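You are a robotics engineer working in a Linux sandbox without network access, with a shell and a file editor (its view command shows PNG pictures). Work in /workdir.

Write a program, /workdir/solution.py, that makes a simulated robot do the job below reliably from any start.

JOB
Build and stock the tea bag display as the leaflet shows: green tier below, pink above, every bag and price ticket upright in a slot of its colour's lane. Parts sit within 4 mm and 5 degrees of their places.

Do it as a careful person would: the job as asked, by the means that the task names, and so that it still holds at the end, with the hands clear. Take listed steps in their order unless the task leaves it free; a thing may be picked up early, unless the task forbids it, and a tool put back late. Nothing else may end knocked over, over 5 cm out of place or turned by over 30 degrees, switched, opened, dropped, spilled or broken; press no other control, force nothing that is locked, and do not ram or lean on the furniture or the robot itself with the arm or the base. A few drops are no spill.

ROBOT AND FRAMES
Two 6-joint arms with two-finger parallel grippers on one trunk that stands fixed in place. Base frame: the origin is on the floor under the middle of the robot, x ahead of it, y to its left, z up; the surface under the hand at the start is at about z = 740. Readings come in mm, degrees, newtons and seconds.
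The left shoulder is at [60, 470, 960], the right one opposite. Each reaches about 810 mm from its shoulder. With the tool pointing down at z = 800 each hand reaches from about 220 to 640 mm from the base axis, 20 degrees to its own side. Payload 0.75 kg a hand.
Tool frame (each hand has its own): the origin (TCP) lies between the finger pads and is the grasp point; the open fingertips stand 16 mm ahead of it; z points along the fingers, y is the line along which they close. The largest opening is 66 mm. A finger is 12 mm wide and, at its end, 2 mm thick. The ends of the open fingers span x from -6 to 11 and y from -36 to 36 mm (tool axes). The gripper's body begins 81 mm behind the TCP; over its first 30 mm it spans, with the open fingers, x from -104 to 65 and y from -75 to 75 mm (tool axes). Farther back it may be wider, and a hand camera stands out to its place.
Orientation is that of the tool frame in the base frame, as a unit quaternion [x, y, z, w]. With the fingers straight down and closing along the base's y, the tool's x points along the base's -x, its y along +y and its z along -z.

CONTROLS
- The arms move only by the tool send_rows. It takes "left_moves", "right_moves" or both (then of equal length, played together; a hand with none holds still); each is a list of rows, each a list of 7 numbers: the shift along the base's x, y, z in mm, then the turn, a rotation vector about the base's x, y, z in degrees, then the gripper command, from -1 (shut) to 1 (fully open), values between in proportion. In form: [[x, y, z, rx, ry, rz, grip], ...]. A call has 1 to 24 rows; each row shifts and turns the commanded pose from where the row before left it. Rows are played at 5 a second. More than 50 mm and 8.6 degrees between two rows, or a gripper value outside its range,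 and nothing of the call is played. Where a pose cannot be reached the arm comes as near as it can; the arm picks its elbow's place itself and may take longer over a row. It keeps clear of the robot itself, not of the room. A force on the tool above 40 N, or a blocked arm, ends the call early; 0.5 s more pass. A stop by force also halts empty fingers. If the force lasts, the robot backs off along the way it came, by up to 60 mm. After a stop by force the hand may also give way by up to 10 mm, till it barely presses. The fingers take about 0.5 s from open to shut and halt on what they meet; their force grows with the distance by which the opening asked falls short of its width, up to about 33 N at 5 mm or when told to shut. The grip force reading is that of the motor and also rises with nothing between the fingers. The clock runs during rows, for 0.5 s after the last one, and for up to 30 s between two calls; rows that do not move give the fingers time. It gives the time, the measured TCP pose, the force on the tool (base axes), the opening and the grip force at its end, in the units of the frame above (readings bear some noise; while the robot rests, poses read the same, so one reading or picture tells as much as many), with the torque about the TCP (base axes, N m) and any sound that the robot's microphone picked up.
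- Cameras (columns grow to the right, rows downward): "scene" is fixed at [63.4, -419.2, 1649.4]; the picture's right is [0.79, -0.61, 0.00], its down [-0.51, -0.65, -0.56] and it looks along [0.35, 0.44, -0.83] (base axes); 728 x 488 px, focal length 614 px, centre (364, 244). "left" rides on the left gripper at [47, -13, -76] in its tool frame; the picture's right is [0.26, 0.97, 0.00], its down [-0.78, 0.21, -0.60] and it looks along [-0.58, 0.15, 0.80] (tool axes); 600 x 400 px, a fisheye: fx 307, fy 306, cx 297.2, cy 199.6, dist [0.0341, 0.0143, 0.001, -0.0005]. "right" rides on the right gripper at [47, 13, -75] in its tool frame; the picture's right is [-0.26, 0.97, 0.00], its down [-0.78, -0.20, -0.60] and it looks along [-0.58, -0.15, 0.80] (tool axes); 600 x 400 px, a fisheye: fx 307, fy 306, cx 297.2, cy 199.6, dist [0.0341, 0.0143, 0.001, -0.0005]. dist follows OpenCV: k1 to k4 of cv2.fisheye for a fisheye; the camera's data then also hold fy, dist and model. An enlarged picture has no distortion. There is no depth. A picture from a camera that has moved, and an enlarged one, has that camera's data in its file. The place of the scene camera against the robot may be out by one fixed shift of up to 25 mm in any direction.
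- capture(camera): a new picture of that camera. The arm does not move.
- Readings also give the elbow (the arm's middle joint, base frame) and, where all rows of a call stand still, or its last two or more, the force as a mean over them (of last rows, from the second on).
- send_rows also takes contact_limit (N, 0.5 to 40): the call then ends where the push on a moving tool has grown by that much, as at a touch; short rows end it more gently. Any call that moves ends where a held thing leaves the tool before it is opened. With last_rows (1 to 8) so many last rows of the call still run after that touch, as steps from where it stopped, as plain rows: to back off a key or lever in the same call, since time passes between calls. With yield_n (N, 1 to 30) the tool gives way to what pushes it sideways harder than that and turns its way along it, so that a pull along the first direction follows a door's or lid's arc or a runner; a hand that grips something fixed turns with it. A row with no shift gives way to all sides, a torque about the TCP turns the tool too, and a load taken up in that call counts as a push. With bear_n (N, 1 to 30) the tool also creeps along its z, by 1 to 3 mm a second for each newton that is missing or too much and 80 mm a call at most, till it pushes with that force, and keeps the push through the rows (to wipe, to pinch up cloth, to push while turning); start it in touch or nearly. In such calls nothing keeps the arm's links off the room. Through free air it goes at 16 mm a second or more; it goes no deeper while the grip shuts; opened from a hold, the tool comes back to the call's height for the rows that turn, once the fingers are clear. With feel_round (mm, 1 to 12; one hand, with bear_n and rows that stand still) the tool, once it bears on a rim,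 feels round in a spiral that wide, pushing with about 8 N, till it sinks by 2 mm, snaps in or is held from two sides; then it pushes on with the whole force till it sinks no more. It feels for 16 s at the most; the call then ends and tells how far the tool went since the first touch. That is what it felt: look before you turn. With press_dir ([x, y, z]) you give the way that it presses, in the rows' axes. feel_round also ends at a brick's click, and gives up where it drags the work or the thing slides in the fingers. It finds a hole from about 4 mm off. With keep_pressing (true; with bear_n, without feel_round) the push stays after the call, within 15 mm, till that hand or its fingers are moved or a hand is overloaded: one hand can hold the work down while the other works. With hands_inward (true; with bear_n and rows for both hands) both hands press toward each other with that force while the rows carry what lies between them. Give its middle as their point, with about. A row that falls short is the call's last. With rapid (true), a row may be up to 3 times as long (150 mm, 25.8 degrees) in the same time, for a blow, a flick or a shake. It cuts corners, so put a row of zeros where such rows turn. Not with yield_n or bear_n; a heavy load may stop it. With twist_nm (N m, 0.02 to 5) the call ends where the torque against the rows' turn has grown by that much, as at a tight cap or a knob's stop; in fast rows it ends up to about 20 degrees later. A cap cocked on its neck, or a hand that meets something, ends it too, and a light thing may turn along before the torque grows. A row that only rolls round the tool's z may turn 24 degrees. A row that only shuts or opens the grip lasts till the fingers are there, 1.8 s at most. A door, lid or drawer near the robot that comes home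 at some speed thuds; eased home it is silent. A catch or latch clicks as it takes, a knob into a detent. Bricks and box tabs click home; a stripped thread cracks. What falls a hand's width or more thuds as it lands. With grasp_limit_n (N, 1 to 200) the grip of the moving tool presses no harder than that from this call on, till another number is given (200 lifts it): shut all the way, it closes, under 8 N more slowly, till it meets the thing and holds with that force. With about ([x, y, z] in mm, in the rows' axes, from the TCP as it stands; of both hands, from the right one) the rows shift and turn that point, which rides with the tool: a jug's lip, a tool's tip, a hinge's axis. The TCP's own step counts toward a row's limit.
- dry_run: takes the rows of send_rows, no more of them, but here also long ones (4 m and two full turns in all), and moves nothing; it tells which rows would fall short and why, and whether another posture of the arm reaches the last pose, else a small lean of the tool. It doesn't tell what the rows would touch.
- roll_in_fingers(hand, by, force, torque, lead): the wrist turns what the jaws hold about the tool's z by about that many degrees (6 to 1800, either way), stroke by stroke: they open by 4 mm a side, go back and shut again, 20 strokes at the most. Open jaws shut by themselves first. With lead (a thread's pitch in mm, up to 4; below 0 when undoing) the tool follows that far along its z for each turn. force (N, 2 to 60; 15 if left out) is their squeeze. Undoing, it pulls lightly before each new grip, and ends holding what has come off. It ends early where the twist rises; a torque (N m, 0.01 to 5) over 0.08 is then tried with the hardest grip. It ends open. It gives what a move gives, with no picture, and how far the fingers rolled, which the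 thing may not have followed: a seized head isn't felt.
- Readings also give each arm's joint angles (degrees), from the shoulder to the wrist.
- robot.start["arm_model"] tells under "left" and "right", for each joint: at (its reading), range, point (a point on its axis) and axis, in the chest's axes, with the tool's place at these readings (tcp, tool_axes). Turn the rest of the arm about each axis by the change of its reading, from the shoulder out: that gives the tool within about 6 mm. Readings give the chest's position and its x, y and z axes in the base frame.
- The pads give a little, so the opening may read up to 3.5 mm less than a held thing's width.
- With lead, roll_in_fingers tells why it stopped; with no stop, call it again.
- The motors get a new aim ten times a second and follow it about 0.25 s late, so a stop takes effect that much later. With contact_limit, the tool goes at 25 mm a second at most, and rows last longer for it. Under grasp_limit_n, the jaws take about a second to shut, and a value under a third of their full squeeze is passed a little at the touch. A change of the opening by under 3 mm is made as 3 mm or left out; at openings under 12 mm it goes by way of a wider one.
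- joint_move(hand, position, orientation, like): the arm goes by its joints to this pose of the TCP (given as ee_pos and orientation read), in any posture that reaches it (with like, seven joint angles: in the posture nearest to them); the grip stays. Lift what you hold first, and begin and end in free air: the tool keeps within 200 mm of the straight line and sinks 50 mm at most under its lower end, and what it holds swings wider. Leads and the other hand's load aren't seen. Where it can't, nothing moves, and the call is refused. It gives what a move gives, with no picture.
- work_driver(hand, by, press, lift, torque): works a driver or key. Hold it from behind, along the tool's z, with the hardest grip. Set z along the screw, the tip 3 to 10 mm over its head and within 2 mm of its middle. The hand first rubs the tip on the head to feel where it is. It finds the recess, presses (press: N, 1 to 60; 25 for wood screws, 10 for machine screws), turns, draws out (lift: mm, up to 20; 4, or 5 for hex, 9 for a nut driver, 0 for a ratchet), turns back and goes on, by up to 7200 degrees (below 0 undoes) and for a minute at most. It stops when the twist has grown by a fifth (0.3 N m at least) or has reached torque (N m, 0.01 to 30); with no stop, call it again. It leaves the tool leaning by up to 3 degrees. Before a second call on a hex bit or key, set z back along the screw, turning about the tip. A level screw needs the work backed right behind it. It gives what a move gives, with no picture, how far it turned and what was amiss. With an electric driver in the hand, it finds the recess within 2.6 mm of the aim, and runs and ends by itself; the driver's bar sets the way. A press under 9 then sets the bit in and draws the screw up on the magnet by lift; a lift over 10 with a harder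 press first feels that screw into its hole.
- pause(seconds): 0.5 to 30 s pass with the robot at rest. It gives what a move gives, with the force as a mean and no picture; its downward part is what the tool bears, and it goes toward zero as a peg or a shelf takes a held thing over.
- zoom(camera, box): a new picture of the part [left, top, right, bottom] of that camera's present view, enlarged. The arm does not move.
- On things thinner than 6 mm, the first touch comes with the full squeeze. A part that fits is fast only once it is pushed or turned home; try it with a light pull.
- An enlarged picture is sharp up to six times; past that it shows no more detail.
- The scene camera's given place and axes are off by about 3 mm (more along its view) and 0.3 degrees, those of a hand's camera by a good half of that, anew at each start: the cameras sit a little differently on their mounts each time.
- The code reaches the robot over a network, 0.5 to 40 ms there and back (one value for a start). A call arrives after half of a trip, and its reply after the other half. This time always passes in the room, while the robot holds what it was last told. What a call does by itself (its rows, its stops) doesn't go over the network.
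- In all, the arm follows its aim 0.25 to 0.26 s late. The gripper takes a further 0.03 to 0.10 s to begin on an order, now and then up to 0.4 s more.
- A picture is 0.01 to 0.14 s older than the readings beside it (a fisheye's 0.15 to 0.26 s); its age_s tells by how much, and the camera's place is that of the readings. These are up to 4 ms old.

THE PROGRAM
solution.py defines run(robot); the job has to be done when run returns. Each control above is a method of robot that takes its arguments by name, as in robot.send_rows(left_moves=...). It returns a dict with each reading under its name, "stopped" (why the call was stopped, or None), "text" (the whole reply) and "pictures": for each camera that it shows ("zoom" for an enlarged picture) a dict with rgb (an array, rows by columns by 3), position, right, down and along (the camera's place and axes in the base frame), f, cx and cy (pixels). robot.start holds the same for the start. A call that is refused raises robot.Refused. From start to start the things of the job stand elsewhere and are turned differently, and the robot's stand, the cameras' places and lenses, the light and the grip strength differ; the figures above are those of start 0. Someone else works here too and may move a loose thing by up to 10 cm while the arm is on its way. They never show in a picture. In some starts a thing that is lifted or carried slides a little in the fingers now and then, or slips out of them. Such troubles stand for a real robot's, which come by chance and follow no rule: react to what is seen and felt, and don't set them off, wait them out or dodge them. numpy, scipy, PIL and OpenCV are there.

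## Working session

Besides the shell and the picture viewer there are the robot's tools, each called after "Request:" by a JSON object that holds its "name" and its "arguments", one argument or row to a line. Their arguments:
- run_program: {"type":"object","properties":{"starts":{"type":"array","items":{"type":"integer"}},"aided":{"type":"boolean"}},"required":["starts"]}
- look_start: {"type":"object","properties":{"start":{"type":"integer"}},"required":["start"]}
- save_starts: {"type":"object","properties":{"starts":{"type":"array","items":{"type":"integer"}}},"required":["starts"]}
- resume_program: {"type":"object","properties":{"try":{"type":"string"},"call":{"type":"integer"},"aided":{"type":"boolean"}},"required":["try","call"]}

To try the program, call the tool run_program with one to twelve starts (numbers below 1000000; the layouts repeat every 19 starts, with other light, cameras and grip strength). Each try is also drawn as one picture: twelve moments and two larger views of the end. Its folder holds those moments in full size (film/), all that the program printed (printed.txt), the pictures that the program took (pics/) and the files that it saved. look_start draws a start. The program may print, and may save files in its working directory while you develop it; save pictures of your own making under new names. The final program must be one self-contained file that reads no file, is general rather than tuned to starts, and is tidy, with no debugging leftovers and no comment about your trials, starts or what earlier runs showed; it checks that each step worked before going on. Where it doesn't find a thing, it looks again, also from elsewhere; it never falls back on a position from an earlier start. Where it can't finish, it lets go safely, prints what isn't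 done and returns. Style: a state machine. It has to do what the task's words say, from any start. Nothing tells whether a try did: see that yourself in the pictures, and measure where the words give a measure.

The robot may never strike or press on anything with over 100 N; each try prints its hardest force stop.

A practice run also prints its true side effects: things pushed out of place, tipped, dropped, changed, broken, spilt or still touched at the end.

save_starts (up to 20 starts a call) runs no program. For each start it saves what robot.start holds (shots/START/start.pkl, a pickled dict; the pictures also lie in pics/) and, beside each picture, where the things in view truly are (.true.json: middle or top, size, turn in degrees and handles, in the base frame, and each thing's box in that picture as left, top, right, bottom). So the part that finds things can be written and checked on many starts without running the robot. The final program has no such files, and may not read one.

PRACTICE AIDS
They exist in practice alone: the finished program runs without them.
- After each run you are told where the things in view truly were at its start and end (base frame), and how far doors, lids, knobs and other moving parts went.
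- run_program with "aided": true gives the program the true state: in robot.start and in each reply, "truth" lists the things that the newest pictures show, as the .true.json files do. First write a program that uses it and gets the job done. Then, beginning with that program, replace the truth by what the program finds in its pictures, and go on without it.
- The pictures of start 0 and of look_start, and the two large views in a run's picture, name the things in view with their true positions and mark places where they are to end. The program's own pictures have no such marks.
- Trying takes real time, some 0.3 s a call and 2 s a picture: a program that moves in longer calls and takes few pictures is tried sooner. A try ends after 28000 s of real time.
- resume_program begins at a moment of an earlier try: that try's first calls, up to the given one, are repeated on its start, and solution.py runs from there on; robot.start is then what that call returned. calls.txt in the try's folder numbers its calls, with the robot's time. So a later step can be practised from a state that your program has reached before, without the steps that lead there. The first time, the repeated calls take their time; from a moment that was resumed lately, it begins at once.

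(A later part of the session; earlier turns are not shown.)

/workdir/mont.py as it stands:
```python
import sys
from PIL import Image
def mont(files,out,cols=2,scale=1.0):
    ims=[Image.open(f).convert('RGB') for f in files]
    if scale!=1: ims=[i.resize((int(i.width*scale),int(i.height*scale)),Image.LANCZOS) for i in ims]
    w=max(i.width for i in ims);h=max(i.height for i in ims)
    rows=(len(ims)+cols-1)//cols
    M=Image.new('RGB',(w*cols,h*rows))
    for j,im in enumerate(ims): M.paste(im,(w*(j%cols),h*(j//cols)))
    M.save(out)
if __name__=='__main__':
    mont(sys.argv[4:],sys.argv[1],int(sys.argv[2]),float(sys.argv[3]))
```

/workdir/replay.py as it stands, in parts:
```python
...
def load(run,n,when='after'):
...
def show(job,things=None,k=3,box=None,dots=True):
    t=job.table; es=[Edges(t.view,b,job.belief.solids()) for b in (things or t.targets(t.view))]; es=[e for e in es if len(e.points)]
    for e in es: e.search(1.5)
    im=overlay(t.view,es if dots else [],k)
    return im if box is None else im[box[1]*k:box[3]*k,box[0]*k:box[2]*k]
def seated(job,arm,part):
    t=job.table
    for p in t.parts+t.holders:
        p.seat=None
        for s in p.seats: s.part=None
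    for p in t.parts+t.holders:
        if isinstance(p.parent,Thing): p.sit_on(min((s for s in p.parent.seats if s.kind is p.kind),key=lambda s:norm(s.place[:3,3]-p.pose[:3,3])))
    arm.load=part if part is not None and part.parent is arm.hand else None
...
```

```bash
cd /workdir && grep -n "TASK.*ticket" runs/028_start124/log.txt | head -20; n=$(grep -n "TASK.*ticket" runs/028_start124/log.txt | head -1 | cut -d: -f1); tail -n +$n runs/028_start124/log.txt | cut -c1-210 | head -150
```

```text
559:TASK left blue price ticket from [525.9 395.4 746. ] to [ 364.3 -118.8  907. ] Grip(tilt=34, camera_above=True, offset=0) cost 9.3 t=1039.4
588:TASK left yellow price ticket from [595.8 342.7 745.9] to [364.3 -35.6 907.3] Grip(tilt=22, camera_above=True, offset=0) cost 6.7 t=1093.0
TASK left blue price ticket from [525.9 395.4 746. ] to [ 364.3 -118.8  907. ] Grip(tilt=34, camera_above=True, offset=0) cost 9.3 t=1039.4
   move c523 r by [-130.6 -381.5   86.5] off [-1.2  0.5  0.8 -0.4 -0.2 -0. ] f [ 4.  -0.3  3.3] o 28.5 
   move c525 l by [ 259.  -103.6 -305.4] off [ 1.8 -0.6  3.1  0.2 -0.6  0. ] f [-8.2  0.5  2.2] o 33.4 
   look 108 c526 0.1s hand [ 0.3 -0.4  0.4  0.  -0.  -0. ] all [65 70] part [28 28] seat [ 0.1  0.  -0.   0.   0.   0.2] 
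  grasp c526
   move c527 l by [-2.7  1.  -3.5] off [ 0.4  0.  -0.2 -0.3 -0.3  0.1] f [ 0.2 -0.8  1.5] o 33.4 
   move c528 l by [ -0.4  -0.1 -27.7] off [ 0.6  0.1  0.3  0.1  0.  -0. ] f [-8.7  0.   2.9] o 33.4 
   opening 1.7 33.4
  lift c529
   move c530 l by [ 0.  0. 28.] off [-0.5 -0.2 -2.8 -0.1  0.3 -0.1] f [-0.2  0.  -4.4] o 1.7 
   look 109 c531 0.1s hand [ 0.  -0.2  0.   0.  -0.  -0. ] all [71 88] part [14 20] inhand [ 0.1 -0.9 -0.1 -0.2 -0.   0.1] sd [0.4 0.4 0.5] 
  carry c531
   move c535 l by [-161.7 -513.2  161.7] off [ 0.1 -0.5 -0.4 -0.  -0.1  0.4] f [-9.1 13.8 -2.4] o 1.7 
  align c535
   look 110 c536 0.3s hand [-0.2 -0.7 -1.1 -0.1  0.1 -0. ] all [192 202] part [14 14] inhand [ 0.1 -0.9 -0.1 -0.2 -0.1  0.1] sd [0.2 0.5 0.5] 
   move c537 l by [ 0.3  1.2 -8.2] off [0.4 1.7 3.5 0.  0.1 0.1] f [-4.   4.4 -3.3] o 1.7 
   move c538 l by [-0.4 -1.7 -3.6] off [ 1.1  0.3 -1.4 -0.2  0.2  0. ] f [ 1.4 -1.3  3.1] o 1.7 
   move c539 l by [-1.1 -0.3  1.4] off [ 0.6 -0.3 -3.3  0.2  0.3 -0.3] f [-1.7  3.8 -0.1] o 1.7 
   move c540 l by [-0.6  0.3  3.3] off [-0.7 -0.2 -4.1  0.2  0.2  0. ] f [ 11.4 -15.1   1.6] o 1.7 
   move c541 l by [0.7 0.2 4. ] off [-1.1 -1.  -0.8 -0.  -0.1 -0.1] f [-1.2  1.8 -4.1] o 1.7 
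   move c542 l by [1.1 1.  0.8] off [ 1.1 -0.1  3.3 -0.2 -0.1  0.1] f [  9.4 -13.9   1.7] o 1.7 
  insert c542
   move c543 l by [ -1.1   0.1 -12. ] off [-0.3 -0.7 -1.1 -0.2  0.   0.1] f [ 10.2 -15.6   2.2] o 1.7 
   move c544 l by [ 0.2  0.6 -7.4] off [-0.1 -0.6  0.2 -0.1 -0.1 -0.4] f [  8.  -10.2   1.1] o 1.7 
  release c544
   move c546 l by [ 0. -0. 28.] off [ 0.  -0.3 -1.5  0.2  0.   0.1] f [-5.8  9.4 -2.6] o 9.7 
  verify c546
   look 111 c547 0.2s hand [-0.1 -0.1 -0.1 -0.1  0.1 -0.1] all [237 253] part [28 31] seat [-0.1 -0.  -0.   0.  -0.1  0.5] 
   judge blue price ticket [ 0.  -0.   0.   0.  -0.2  1. ] [31 31] err 0.0 1.0 
TASK left yellow price ticket from [595.8 342.7 745.9] to [364.3 -35.6 907.3] Grip(tilt=22, camera_above=True, offset=0) cost 6.7 t=1093.0
   move c551 l by [ 231.7  461.6 -159.5] off [ 1.4  0.1  5.1 -0.2 -0.4  0.1] f [ 0.5 -0.5  2.4] o 33.6 
   look 112 c552 0.0s hand [-0.1  0.1 -0.   0.1  0.  -0.1] all [47 56] part [29 31] seat [-0.3 -0.1 -0.1  0.  -0.1  0. ] 
  grasp c552
   move c553 l by [-2.6  0.3 -5.7] off [ 0.1  0.7  2.6 -0.1 -0.1 -0.3] f [-4.   0.1 -2. ] o 33.6 
   move c554 l by [ -0.1  -0.7 -30.6] off [ 1.1  0.5  2.2 -0.1 -0.4 -0.2] f [1.  0.5 2.8] o 33.6 
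   opening 1.7 33.0
  lift c555
   move c556 l by [ 0. -0. 28.] off [-0.9 -0.5 -3.  -0.1  0.  -0.5] f [ 4.  -0.3 -4.3] o 1.7 
   look 113 c557 0.2s hand [-0.2  0.2 -0.1  0.   0.2  0. ] all [37 63] part [13 35] inhand [-0.  -0.7 -0.7 -0.2  0.  -0. ] sd [0.5 0.5 0.5] BAD yellow price ticket[13 35]
  carry c557
   move c560 l by [-230.1 -377.9  162.1] off [-0.4 -0.8 -0.8  0.2  0.2  0. ] f [  8.7 -13.    1. ] o 1.7 
  align c560
   look 114 c561 0.4s hand [ 0.  -0.3 -0.2 -0.1  0.1 -0. ] all [131 171] part [ 1 24] inhand [-0.  -0.7 -0.7 -0.2  0.  -0. ] sd [0.3 0.6 0.5] BAD yellow price ticket[ 1 24]
   move c562 l by [ 0.1  1.2 -9. ] off [-0.6 -1.   3.  -0.2 -0.  -0.1] f [  9.1 -11.2   2.4] o 1.7 
   move c563 l by [ 0.6  1.  -3. ] off [ 0.  -0.1  2.7 -0.4 -0.2 -0.1] f [ 5.4 -9.9  0.6] o 1.7 
   move c564 l by [-0.   0.1 -2.7] off [ 0.5 -0.5  2.9 -0.3 -0.2 -0. ] f [-7.2  8.7 -0.7] o 1.7 
   move c565 l by [-0.5  0.5 -2.9] off [ 0.6 -1.2  1.5 -0.6 -0.1  0. ] f [ 2.5 -3.   7.2] o 1.7 
   move c566 l by [-0.6  1.2 -1.5] off [ 1.4 -1.8  2.  -0.4 -0.2  0. ] f [-3.1  5.1  3. ] o 1.7 
   move c567 l by [-1.4  1.8 -2. ] off [ 0.   0.4  1.9 -0.1 -0.1 -0.1] f [ 2.2 -3.3 -0.7] o 1.7 
  insert c567
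   move c568 l by [ -0.   -0.4 -12. ] off [ 0.1 -3.2 10.  -1.4 -0.3  0. ] f [-0.6  2.5  9.8] o 1.7 
  unjam c568
   move c569 l by [-0.   3.2 10.1] off [-0.3  0.5 -4.9  0.3  0.1 -0.2] f [-3.   5.4 -1.5] o 1.7 
  align c569
   look 115 c570 0.3s hand [-0.  -0.  -0.4 -0.1  0.2  0.1] all [122 154] part [ 1 22] inhand [ 0.   0.2 -0.9  0.1  0.   0. ] sd [0.3 1.3 1.1] BAD yellow price ticket[ 1 22]
   move c571 l by [ 0.7 -1.2 -4.5] off [-1.1 -0.4  0.9  0.   0.2 -0.1] f [ 6.7 -8.3  2.2] o 1.7 
   move c572 l by [ 1.1  0.4 -0.9] off [-1.3  0.4  0.7 -0.2 -0.2 -0.1] f [ 1.9 -3.8 -0.4] o 1.7 
   move c573 l by [ 1.3 -0.4 -0.7] off [-0.2 -0.3  0.8  0.1  0.1 -0.1] f [-7.   9.4 -1.3] o 1.7 
  insert c573
   move c574 l by [  0.1   0.3 -12. ] off [ 0.4 -1.6 11.3 -1.3 -0.2  0. ] f [ 5.7 -8.6  6.7] o 1.7 
  unjam c574
   move c575 l by [-0.3  1.5  9.9] off [-0.3  0.8 -1.4 -0.1  0.1 -0.1] f [-7.2 10.4 -3.3] o 1.7 
  align c575
   look 116 c576 0.4s hand [-0.   0.  -0.2  0.   0.1 -0. ] all [132 168] part [ 1 24] inhand [ 0.   0.2 -0.9  0.1  0.   0. ] sd [0.3 2.2 1.5] BAD yellow price ticket[ 1 24]
   move c577 l by [ 0.4  0.5 -8.4] off [-1.1 -0.4  0.1 -0.2  0.  -0.2] f [  8.3 -11.1   3.1] o 1.7 
   move c578 l by [ 1.1  0.3 -0.1] off [-1.1 -0.1  0.2  0.1 -0.1 -0.3] f [-6.9 10.4 -1.2] o 1.7 
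   move c579 l by [ 1.1  0.  -0.2] off [-0.2 -0.5  0.3  0.  -0.1 -0. ] f [-4.8  7.2 -1.1] o 1.7 
  insert c579
   move c580 l by [  0.1   0.5 -12. ] off [ 1.5 -4.  11.  -1.7 -0.3  0.2] f [ 4.6 -6.4 11.4] o 1.7 
  unjam c580
   move c581 l by [-1.4  4.  10.7] off [-0.5  0.3 -3.   0.2  0.1  0.1] f [-6.5  9.9 -4.3] o 1.7 
  align c581
   look 117 c582 0.2s hand [ 0.   0.  -0.1 -0.   0.1  0. ] all [126 159] part [ 1 21] inhand [ 0.1  1.3 -1.8  1.   0.   0. ] sd [0.3 1.9 1.7] BAD yellow price ticket[ 1 21]
   move c583 l by [ 0.4 -4.6 -6.1] off [-0.1 -1.2 -0.1 -0.3  0.3  0.3] f [ 3.  -2.1  5.7] o 1.7 
   move c584 l by [0.1 1.2 0.1] off [-0.8 -0.2  0.1  0.2 -0.1 -0.1] f [ 5.  -7.3  2.4] o 1.7 
  insert c584
   move c585 l by [  0.7   0.2 -12. ] off [ 0.8 -2.8 10.8 -1.4 -0.3 -0. ] f [ 2.9 -5.8 11.8] o 1.7 
  unjam c585
   move c586 l by [-0.8  2.8 11.1] off [-0.3 -0.3 -1.  -0.1 -0.2 -0.1] f [-6.9 10.2 -2.3] o 1.7 
  align c586
   look 118 c587 0.3s hand [-0.  -0.  -0.1 -0.1  0.1 -0.1] all [134 169] part [ 4 20] inhand [ 0.1  1.6 -2.6  1.7 -0.   0.1] sd [0.3 2.  1.8] BAD yellow price ticket[ 4 20]
   move c588 l by [ 1.6  1.5 -8.2] off [ 0.1 -0.1 -1.6 -0.2  0.2  0.1] f [  6.8 -11.7   2.1] o 1.7 
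  insert c588
   move c589 l by [ -0.1   0.1 -12. ] off [ 0.6 -3.2 11.6 -1.6 -0.7  0.2] f [ 4.2 -5.1 10.7] o 1.7 
  unjam c589
   move c590 l by [-0.6  3.1 12. ] off [-0.8 -0.2 -0.4 -0.2 -0.   0. ] f [-6.7  9.7 -2.9] o 1.7 
  align c590
   look 119 c591 0.3s hand [-0.  -0.  -0.1  0.   0.1 -0. ] all [141 171] part [ 8 19] inhand [ 0.2  1.7 -3.6  2.2 -0.   0.1] sd [0.3 2.2 1.8] BAD yellow price ticket[ 8 19]
   move c592 l by [-2.1 -0.1 -8.5] off [ 1.2  0.4 -0.3  0.5  0.1  0.1] f [ 7.8 -9.1  1.5] o 1.7 
   move c593 l by [-1.2 -0.4  0.2] off [-0.2  0.1 -1.3  0.2  0.3  0. ] f [  8.5 -11.2   0.6] o 1.7 
  insert c593
   move c594 l by [  0.2  -0.1 -12. ] off [-0.3 -0.9 10.1 -1.1 -0.5  0. ] f [ 6.2 -8.3  4. ] o 1.7 
  unjam c594
   move c595 l by [ 0.4  0.8 13.1] off [ 0.2 -0.4 -1.6 -0.1 -0.1 -0. ] f [-4.2  6.7 -2.9] o 1.7 
!Trouble('the yellow price ticket does not go in')
  recover c595
   move c597 l by [ 0. -0. 35.] off [-0.4 -0.2  0.4 -0.  -0.  -0.1] f [-7.5 10.6 -4.5] o 1.7 
  turn_back c597
  carry c597
   move c600 l by [ 232.1  379.9 -194.3] off [-4.3 -1.2 -2.5  0.2  1.  -0.3] f [-7.5  0.1  3.2] o 1.7 
  align c600
   look 120 c601 0.1s hand [-0.1  0.3 -0.2  0.1  0.1  0. ] all [39 62] part [ 8 28] inhand [ 0.2  1.7 -3.6  2.2 -0.   0.1] sd [1.4 1.8 1.7] BAD yellow price ticket[ 8 28]
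   move c602 l by [ 4.4  0.9 -7.5] off [-1.8 -3.6  6.1 -0.6  0.4 -0. ] f [-14.7   0.6  10.4] o 1.7 
   move c603 l by [ 1.8  3.6 -6.1] off [-0.9 -4.3  5.6 -0.8 -0.  -0.1] f [-12.4  -0.3  11.3] o 1.9 
   move c604 l by [ 0.9  4.3 -5.6] off [ 2.   3.3 -4.1 -0.  -0.4  0. ] f [-4.1 -0.5  2.1] o 1.7 
   move c605 l by [-2.1 -3.2  4.1] off [-1.9  0.3  0.1  0.2  0.2  0.1] f [10.1 -1.5 -2.9] o 1.7 
   move c606 l by [ 1.9 -0.2 -0.1] off [-1.3 -0.5 -2.   0.1  0.6  0.1] f [-15.5   2.2   2.3] o 1.7 
   move c607 l by [1.3 0.5 2. ] off [-0.   0.8 -2.7 -0.1  0.1  0.3] f [ 9.8 -2.  -4.1] o 1.7 
   look 121 c608 0.2s hand [ 0.1 -0.9 -0.7  0.1 -0.   0. ] all [33 57] part [ 8 28] inhand [ 0.2  1.7 -3.6  2.2 -0.   0.1] sd [1.3 1.8 1.7] BAD yellow price ticket[ 8 28]
   move c609 l by [-0.   0.1  3.4] off [ 0.5  2.6 -1.   0.4  0.  -0. ] f [ 1.   0.4 -3.1] o 1.7 
   move c610 l by [-0.5 -2.7  0.9] off [ 0.5  0.7  0.7  0.2 -0.3  0. ] f [10.6 -0.7 -2.3] o 1.7 
   move c611 l by [-0.5 -0.7 -0.7] off [ 0.5 -0.   0.1  0.1 -0.1 -0.1] f [-8.2  1.1  1.5] o 1.7 
  insert c611
   move c612 l by [ -0.5   0.  -12. ] off [ 2.8 -0.1  7.1 -0.5 -0.9  0.3] f [10.2 -0.4  8.6] o 1.7 
   move c613 l by [ -2.8   0.1 -12. ] off [ 3.3 -0.4 11.9 -0.5 -1.1 -0. ] f [ 1.9  0.4 12.2] o 1.7 
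  unjam c613
   move c614 l by [-3.3  0.4 14.9] off [ 0.   0.  -1.2  0.1 -0.1 -0.1] f [ 5.2  0.9 -3.7] o 1.7 
  align c614
   look 122 c615 0.1s hand [-0.   0.   0.   0.   0.1  0.1] all [39 63] part [10 28] inhand [ 0.2  1.7 -3.6  2.2 -0.   0.1] sd [1.7 2.2 2. ] BAD yellow price ticket[10 28]
   move c616 l by [-0.  -0.2 -8.9] off [ 1.4 -0.4  1.2  0.  -0.4 -0.1] f [2.3 0.1 1.1] o 1.7 
   move c617 l by [-1.4  0.4 -1.2] off [ 0.8 -0.5 -0.5  0.  -0.4  0. ] f [4.  0.4 1.3] o 1.7 
   move c618 l by [-0.8  0.5  0.5] off [ 0.9  0.7  0.7  0.1 -0.1  0.4] f [ 0.3 -1.2  0.3] o 1.7 
   move c619 l by [-0.9 -0.7 -0.7] off [ 1.2  0.8  1.1  0.1 -0.2  0.1] f [-8.1 -0.3  2.1] o 1.7 
   move c620 l by [-1.2 -0.8 -1.1] off [ 1.7  0.6  1.2 -0.3 -0.5  0.2] f [13.3 -2.4 -3. ] o 1.7 
   move c621 l by [-1.7 -0.6 -1.2] off [ 0.4  0.5 -2.7  0.1 -0.   0.4] f [ 8.6 -0.4  0.1] o 1.7 
  insert c621
   move c622 l by [ -0.4  -0.5 -12. ] off [ 2.3 -1.  10.  -0.6 -0.8 -0.2] f [3.5 0.2 9.8] o 1.7 
  unjam c622
   move c623 l by [-2.3  1.  14.6] off [ 0.4  0.2  0.7  0.1 -0.4 -0.2] f [ 5.6 -0.2 -3.5] o 1.7 
  align c623
   look 123 c624 0.2s hand [ 0.  -0.  -0.   0.   0.2  0. ] all [32 62] part [ 7 28] inhand [ 0.2  1.7 -3.6  2.2 -0.   0.1] sd [2.  2.6 2.3] BAD red price ticket[ 9 18] yellow price ticket[ 7 28]
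   move c625 l by [  1.    0.9 -10.7] off [ 1.8  0.1  5.3 -0.2 -0.5 -0.3] f [-11.8   0.9   2.7] o 1.7 
   move c626 l by [-1.8 -0.2 -5.4] off [-0.1  1.  -2.8  0.2 -0.   0.2] f [ 3.4 -0.6  1.1] o 1.7 
   move c627 l by [ 0.1 -1.   2.7] off [-1.1  1.2 -1.   0.1  0.3  0.2] f [-3.9  0.7  0.7] o 1.7 
   move c628 l by [ 1.1 -1.2  1. ] off [ 0.1  0.4 -0.6  0.1 -0.1  0.2] f [ 4.2 -0.4  1. ] o 1.7 
  insert c628
   move c629 l by [ -0.1  -0.4 -12. ] off [ 2.4 -0.6  8.2 -0.1 -0.7  0.2] f [3.  0.8 7.1] o 1.7 
   move c630 l by [ -2.4   0.6 -12. ] off [ 3.  -1.4 12.1 -0.3 -0.9  0.1] f [-12.7   2.4   9. ] o 1.9 
  unjam c630
   move c631 l by [-3.   1.4 14.3] off [-0.5 -0.9 -1.9 -0.2  0.2  0.1] f [-0.5  0.1 -3.8] o 1.7 
  align c631
   look 124 c632 0.1s hand [-0.   0.  -0.   0.1  0.  -0.2] all [35 58] part [ 8 27] inhand [ 0.2  1.7 -3.6  2.2 -0.   0.1] sd [2.2 3.  2.5] BAD yellow price ticket[ 8 27]
   move c633 l by [-0.9 -1.2 -8.1] off [ 1.8  0.1  2.5 -0.1 -0.3  0.1] f [13.2 -0.8 -1.6] o 1.7 
   move c634 l by [-1.8 -0.1 -2.5] off [ 1.6 -0.1  2.2 -0.1 -0.3  0.1] f [13.2 -0.5 -1.3] o 1.7 
   move c635 l by [-1.6  0.1 -2.2] off [ 1.7 -0.2  2.  -0.  -0.4  0.1] f [12.9 -0.4 -1.5] o 1.7 
   move c636 l by [-1.7  0.2 -2. ] off [-0.3 -0.1 -2.  -0.1 -0.   0. ] f [17.9 -3.1 -3. ] o 1.7 
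  insert c636
   move c637 l by [  0.3   0.1 -12. ] off [ 3.1 -0.8  9.8 -0.2 -1.   0. ] f [-1.   2.1  9.5] o 1.9 
  unjam c637
   move c638 l by [-3.1  0.7 14.1] off [ 0.5  0.6 -0.6  0.4 -0.   0.1] f [ 7.2  0.  -3.1] o 1.7 
```

View /workdir/runs/028_start124/film.png

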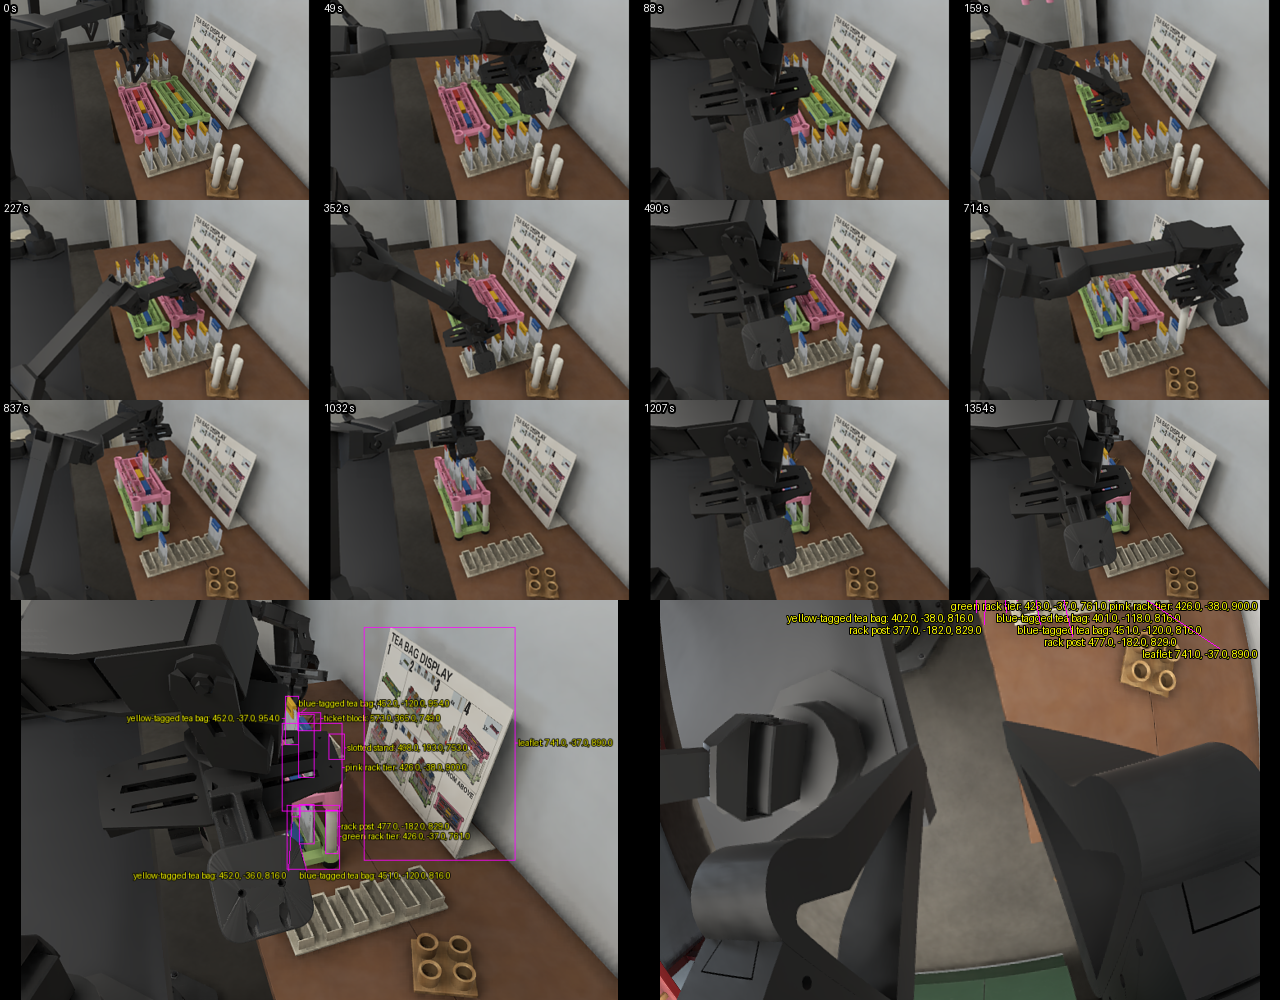

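```bash
cd /workdir && d=runs/028_start124; python3 mont.py m.png 2 1.0 $d/L109.jpg $d/L113.jpg $d/L110.jpg $d/L114.jpg $d/L115.jpg $d/L119.jpg; tail -n 75 $d/log.txt | cut -c1-200
```

```text
!Trouble('the yellow price ticket does not go in')
  recover c650
   move c652 l by [ 0.  0. 35.] off [-0.8  0.4  0.5  0.2 -0.   0.1] f [-0.2  0.5 -3.9] o 1.7 
  carry c652
   move c654 l by [  1.6   0.1 -36.2] off [-0.  -0.4 -1.6 -0.3  0.2  0.2] f [-1.9  0.4  1.9] o 1.7 
  align c654
   look 127 c655 0.1s hand [-0.1  0.   0.1  0.   0.1 -0.1] all [39 61] part [ 8 27] inhand [ 0.2  0.9 -5.   2.5  0.   0.1] sd [1.5 2.  2.1] BAD yellow price ticket[ 8 27]
   move c656 l by [ 0.5  0.4 -8.6] off [-0.4 -0.4 -0.6  0.1  0.1  0.2] f [-1.7  1.1  2.9] o 1.7 
  insert c656
   move c657 l by [  0.4   0.4 -12. ] off [ 1.5 -1.4  7.1 -0.3 -0.3  0.1] f [ 2.   0.5 10.1] o 1.9 
   move c658 l by [ -1.5   1.4 -12. ] off [ 2.3 -2.  11.9 -0.5 -0.6  0.1] f [-6.6  0.6 12.3] o 1.9 
  unjam c658
   move c659 l by [-2.3  2.  15.6] off [ 0.5 -0.8 -1.1  0.1 -0.3 -0.1] f [17.3 -2.  -2.3] o 1.7 
  align c659
   look 128 c660 0.1s hand [-0.2  0.2 -0.1  0.1  0.1  0. ] all [36 56] part [ 9 25] inhand [ 0.2  0.9 -5.   2.5  0.   0.1] sd [1.8 2.4 2.3] BAD yellow price ticket[ 9 25]
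   move c661 l by [ 0.7  0.3 -8.8] off [ 1.6 -0.6  1.4 -0.1 -0.6  0. ] f [-12.6   1.    1.3] o 1.7 
   move c662 l by [-1.6  0.6 -1.4] off [ 1.6 -0.3  0.5  0.  -0.3 -0.1] f [-0.2 -0.2  2.1] o 1.7 
   move c663 l by [-1.6  0.3 -0.5] off [ 0.3 -0.5 -0.3 -0.2  0.1  0.1] f [12.4 -1.7 -0.7] o 1.7 
  insert c663
   move c664 l by [ -0.3   0.5 -12. ] off [ 0.7 -1.3  6.5 -0.6 -0.2 -0. ] f [-3.9 -0.2  9.3] o 1.9 
   move c665 l by [ -0.7   1.3 -12. ] off [ 1.4 -1.6 11.9 -1.  -0.3 -0.1] f [-1.3 -0.5 13.3] o 1.7 
  unjam c665
   move c666 l by [-1.4  1.6 16. ] off [ 0.5 -0.9 -0.5 -0.2  0.1 -0.3] f [ 9.5 -0.7 -3.8] o 1.7 
  align c666
   look 129 c667 0.1s hand [ 0.1 -0.2  0.1  0.  -0.1  0. ] all [41 64] part [ 9 28] inhand [ 0.2  0.9 -5.   2.5  0.   0.1] sd [2.1 2.7 2.5] BAD yellow price ticket[ 9 28]
   move c668 l by [ 0.7  2.2 -9.6] off [-0.1  1.  -2.6  0.   0.1 -0.2] f [3.1 0.5 0.7] o 1.7 
   move c669 l by [ 0.1 -1.   2.6] off [ 0.3 -0.4  5.6 -0.1  0.1 -0.2] f [-8.3  1.9 -0.3] o 1.7 
   move c670 l by [-0.3  0.4 -5.6] off [-0.4 -0.7  1.7 -0.2  0.1 -0. ] f [17.  -2.1 -2.8] o 1.7 
   move c671 l by [ 0.4  0.7 -1.7] off [-1.6 -0.1 -2.8  0.3  0.4 -0.4] f [-15.    1.9   0.9] o 1.7 
   move c672 l by [1.6 0.1 2.8] off [-0.7 -0.9 -1.   0.   0.3  0.4] f [14.6 -1.8 -3.1] o 1.7 
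   move c673 l by [0.7 0.9 1. ] off [ 0.3  0.7  1.3  0.1 -0.  -0.1] f [-3.7  0.3  0.1] o 1.7 
  insert c673
   move c674 l by [ -0.3  -0.7 -12. ] off [ 0.7  0.4  5.  -0.1 -0.4 -0. ] f [-1.2 -0.3  4.8] o 1.7 
   move c675 l by [ -0.7  -0.4 -12. ] off [ 4.2 -1.4 11.6 -0.4 -1.2 -0.3] f [ 8.  -0.8  8.4] o 1.9 
  unjam c675
   move c676 l by [-4.2  1.4 16.1] off [ 3.1 -0.5  9.2 -0.  -0.9 -0.2] f [ 4.3  0.7 -1. ] o 1.7 
  align c676
   look 130 c677 0.2s hand [-1.   0.9  1.1 -0.   0.2  0. ] all [38 60] part [ 9 26] inhand [ 0.2  0.9 -5.   2.5  0.   0.1] sd [2.3 3.1 2.7] BAD yellow price ticket[ 9 26]
   move c678 l by [ -1.8  -4.1 -20.3] off [-0.3 -0.7  2.4 -0.2  0.  -0.2] f [-6.1  0.6  1.8] o 1.7 
   move c679 l by [ 0.2  0.8 -2.2] off [-0.3 -0.7  1.2  0.  -0.  -0.1] f [-11.9   1.3   1.8] o 1.7 
  insert c679
   move c680 l by [  0.2   0.7 -12. ] off [ 0.9 -0.   6.2 -0.7 -0.3  0.2] f [11.  -0.3  8.3] o 1.7 
   move c681 l by [ -1.    0.1 -12. ] off [ 2.  -0.8 11.6 -0.8 -0.6  0.2] f [-7.3  1.8 10.2] o 1.9 
  unjam c681
   move c682 l by [-2.   0.8 15.1] off [ 0.1 -0.4 -1.1 -0.1 -0.1 -0.3] f [ 8.  -0.2 -3.4] o 1.7 
  align c682
   look 131 c683 0.1s hand [-0.  -0.   0.1  0.1  0.  -0.1] all [40 62] part [11 28] inhand [ 0.2  0.9 -5.   2.5  0.   0.1] sd [2.5 3.3 2.9] BAD yellow price ticket[11 28]
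!Trouble('the left arm cannot reach')
  recover c683
  carry c684
!Trouble('the left arm cannot reach')
  recover c685
  carry c686
!Trouble('the left arm cannot reach')
  recover c687
  carry c688
!Trouble('the left arm cannot reach')
  recover c689
  carry c690
!Trouble('the left arm cannot reach')
  recover c691
  carry c692
!Trouble('the left arm cannot reach')
  recover c693
  carry c694
!Trouble('the left arm cannot reach')
  recover c695
  carry c696
!Trouble('the left arm cannot reach')
  give_up c697
   REPLY send_rows ['stopped in row 22 (left hand): the held thing left the tool; the commanded pose is now the measured one'] stopped in row 22 (left hand): the held thing left the tool; the commande
!Trouble('the left arm was stopped: stopped in row 22 (left hand): the held thing left the tool; the commanded pose is now the measured one')
left [ 0.24 -0.3   0.37 -0.51 -0.18 -0.8  -2.2   1.1  -1.1  -0.3   0.64 -0.76] [-0.4  0.2  1.5  0.1 -0.1 -0.1] [-0.03 -0.03 -0.22 -0.12  0.11 -0.08  0.02  0.09  0.15  0.03  0.05  0.14]
right [-0.76 -0.11  0.06  2.23  0.79 -0.81 -0.61 -0.77 -0.2  -0.37  0.56  0.29] [-2.9  1.3  1.4  0.3  0.   0. ] [ 0.1  -0.14 -0.13 -0.03 -0.13  0.2  -0.14  0.54  0.14 -0.02  0.12  0.11]
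real 1165.1545884609222 cpu 79.805885525
```

View /workdir/m.png

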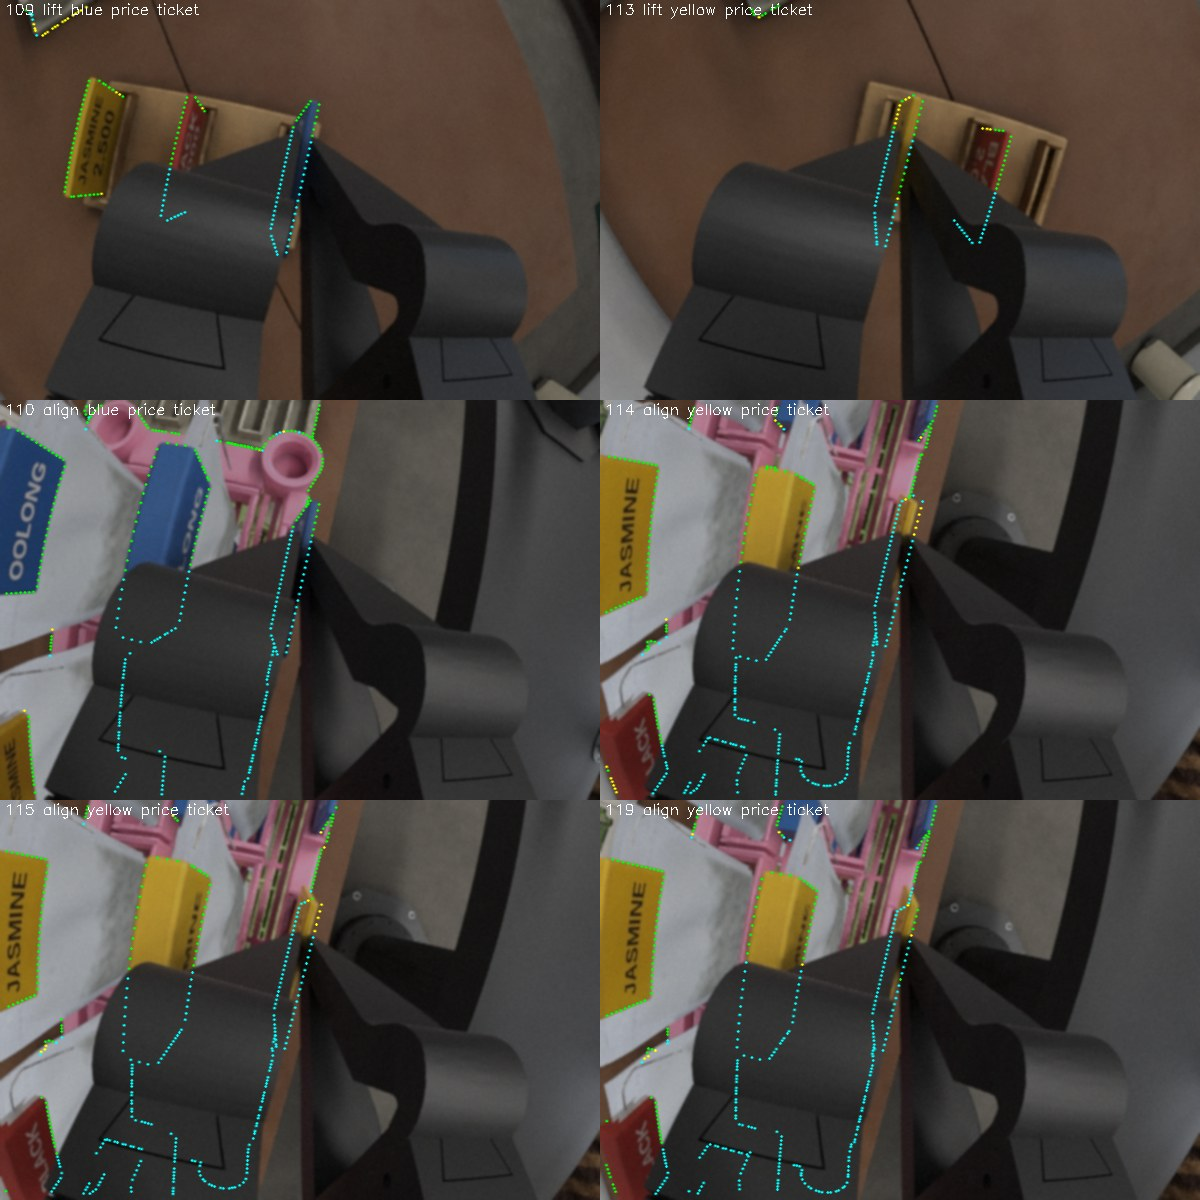

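```bash
cd /workdir && d=runs/028_start124; ls $d/pics | tail -5; cat t_ver.py; cat replay.py | head -60; cat t_jam.py | head -40
```

```text
743_left.png
762_scene.json
762_scene.png
763_left.json
763_left.png
from replay import *
import time
N=0;T=0
for run in runs(sys.argv[1:]):
  for n,L in enumerate(dump(run)['looks']):
    if L['state'] not in('verify',): continue
    job,arm,part=load(run,n,'before'); seated(job,arm,part); t=job.table
    if part.parent is None: continue
    N+=1; t0=time.time(); t.register(arm); ok=t.recheck(part); T+=time.time()-t0
    if not ok or not part.seat.holds_well(): print(run[1:3],run[9:],n,part,ok,t.tally([part]),six(inverse(part.seat.place)@part.pose).round(1))
print(N,T/N)
"""rebuilds the belief and the view of one look of a run"""
from dev import *
exec(src())
np.set_printoptions(suppress=True,linewidth=220,precision=2)
def six(a): return np.r_[a[:3,3],rotvec(a[:3,:3])]
class Stub:
    Refused=Exception
    def __init__(s,st): s.start=st
_D={}
def dump(run):
    if run not in _D: _D[run]=pickle.load(open(f'runs/{run}/dump.pkl','rb'))
    return _D[run]
def picfile(run,n):
    fs=sorted((f for f in glob.glob(f'runs/{run}/pics/*.png') if not os.path.basename(f).startswith('000') and ('left' in f or 'right' in f)),key=lambda f:int(os.path.basename(f).split('_')[0]))
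    return fs[n]
def load(run,n,when='after'):
    D=dump(run); L=D['looks'][n]; st=D.get('start') or pickle.load(open(f'shots/{int(run.split("start")[1])%19}/start.pkl','rb'))
    job=Job(Stub(st)); B=job.belief; states,cov=L[when]
    for a,q in zip(job.arms,L['joints']): a.joints=q
    B.restore(([(s,None if p is None else B.bodies[p]) for s,p in states],cov.astype(float)))
    for b,f,name in zip(B.bodies,L['found'],L['names']):
        b.found=f
        if isinstance(b,Thing) and b.kind in (BAG,TICKET) and name.split()[0] in TAGS: b.colour=name.split()[0]; b.shape=part_shape(b.kind,b.colour)
    arm=job.arms[HANDS.index(L['side'])]; arm.mount,arm.gains,arm.opening=L['mount'],L['gains'],L['opening']
    job.table.view=View(loadpic(picfile(run,n)),arm.gains,arm.camera,np.eye(4))
    job.table.tallies=collections.defaultdict(lambda:np.zeros(2,int))
    return job,arm,(B.bodies[L['part']] if L['part'] is not None else None)
def show(job,things=None,k=3,box=None,dots=True):
    t=job.table; es=[Edges(t.view,b,job.belief.solids()) for b in (things or t.targets(t.view))]; es=[e for e in es if len(e.points)]
    for e in es: e.search(1.5)
    im=overlay(t.view,es if dots else [],k)
    return im if box is None else im[box[1]*k:box[3]*k,box[0]*k:box[2]*k]
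def seated(job,arm,part):
    t=job.table
    for p in t.parts+t.holders:
        p.seat=None
        for s in p.seats: s.part=None
    for p in t.parts+t.holders:
        if isinstance(p.parent,Thing): p.sit_on(min((s for s in p.parent.seats if s.kind is p.kind),key=lambda s:norm(s.place[:3,3]-p.pose[:3,3])))
    arm.load=part if part is not None and part.parent is arm.hand else None
def runs(args): return sum((sorted(os.path.basename(p) for p in glob.glob(f'runs/{a}*')) for a in args),[])
import re,glob,collections
C=collections.Counter(); out=[]
for f in sorted(glob.glob('runs/01[89]_*/log.txt')+glob.glob('runs/02*/log.txt')):
    for blk in open(f).read().split('TASK ')[1:]:
        h=blk.split('\n')[0]; kind='ticket' if 'ticket' in h else 'bag' if 'bag' in h else 'post' if 'post' in h else 'tier'
        if '  insert' not in blk: continue
        n=blk.count('  unjam'); C[kind,min(n,6)]+=1
        if n and kind=='ticket': out.append(f"{f.split('/')[1]} {h.split()[0][0]} {h.split()[1]} t{re.search(r'tilt=(\d+)',h)[1]} x{n}")
print(sorted(C.items())); print('; '.join(out))
```

```bash
cd /workdir && cat > t_tmp.py <<'E'
from replay import *
run='028_start124'
ims=[]
for n in (109,110,113,114,115,117,119,120,125,131):
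    job,arm,part=load(run,n,'after'); seated(job,arm,part)
    im=show(job,[part],k=4,box=(270,70,345,250),dots=False)
    cv2.putText(im,str(n),(4,14),0,.5,(255,255,255))
    ims.append(im)
im=np.vstack([np.hstack(ims[:5]),np.hstack(ims[5:])])
cv2.imwrite('m.png',im[...,::-1] if True else im)
E
./py t_tmp.py; python3 t_jam.py; grep -n "def overlay" -A14 dev.py
```

```text
[(('bag', 0), 1074), (('bag', 1), 8), (('bag', 3), 2), (('bag', 6), 1), (('post', 0), 407), (('post', 1), 4), (('ticket', 0), 255), (('ticket', 1), 5), (('ticket', 2), 2), (('ticket', 6), 15), (('tier', 0), 236), (('tier', 1), 1), (('tier', 4), 3), (('tier', 6), 4)]
020_start34 l blue t45 x6; 020_start34 l blue t45 x6; 020_start34 l blue t45 x6; 020_start34 l blue t45 x6; 020_start34 l blue t45 x6; 020_start34 l blue t45 x6; 020_start34 l blue t45 x6; 020_start34 l blue t45 x6; 020_start34 l blue t45 x6; 020_start34 l blue t45 x6; 020_start34 l blue t45 x6; 020_start34 l blue t45 x6; 020_start47 l red t22 x1; 021_start53 l yellow t28 x1; 021_start62 l yellow t22 x6; 021_start71 l red t15 x6; 022_start90 l yellow t22 x2; 023_start109 l blue t22 x1; 027_start119 l yellow t15 x1; 027_start119 l red t22 x1; 028_start124 l yellow t22 x16; 028_start127 l blue t22 x2
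17:def overlay(view,edges,k=1,crop=None):
18-    im=np.clip(view.image*min(200/view.light,1.6),0,255).astype(np.uint8)
19-    if k!=1: im=cv2.resize(im,None,fx=k,fy=k,interpolation=cv2.INTER_CUBIC)
20-    for e in edges:
21-        if e.view is not view: continue
22-        m=e.misses()
23-        for p,w,d in zip(e.predicted(),e.weight,m):
24-            c=(0,255,0) if w and abs(d)<1.5 else (255,255,0) if w else (0,255,255)
25-            cv2.circle(im,tuple(np.rint(((p+.5)*k-.5)*16).astype(int)),12,c,-1,cv2.LINE_AA,4)
26-    return im
```

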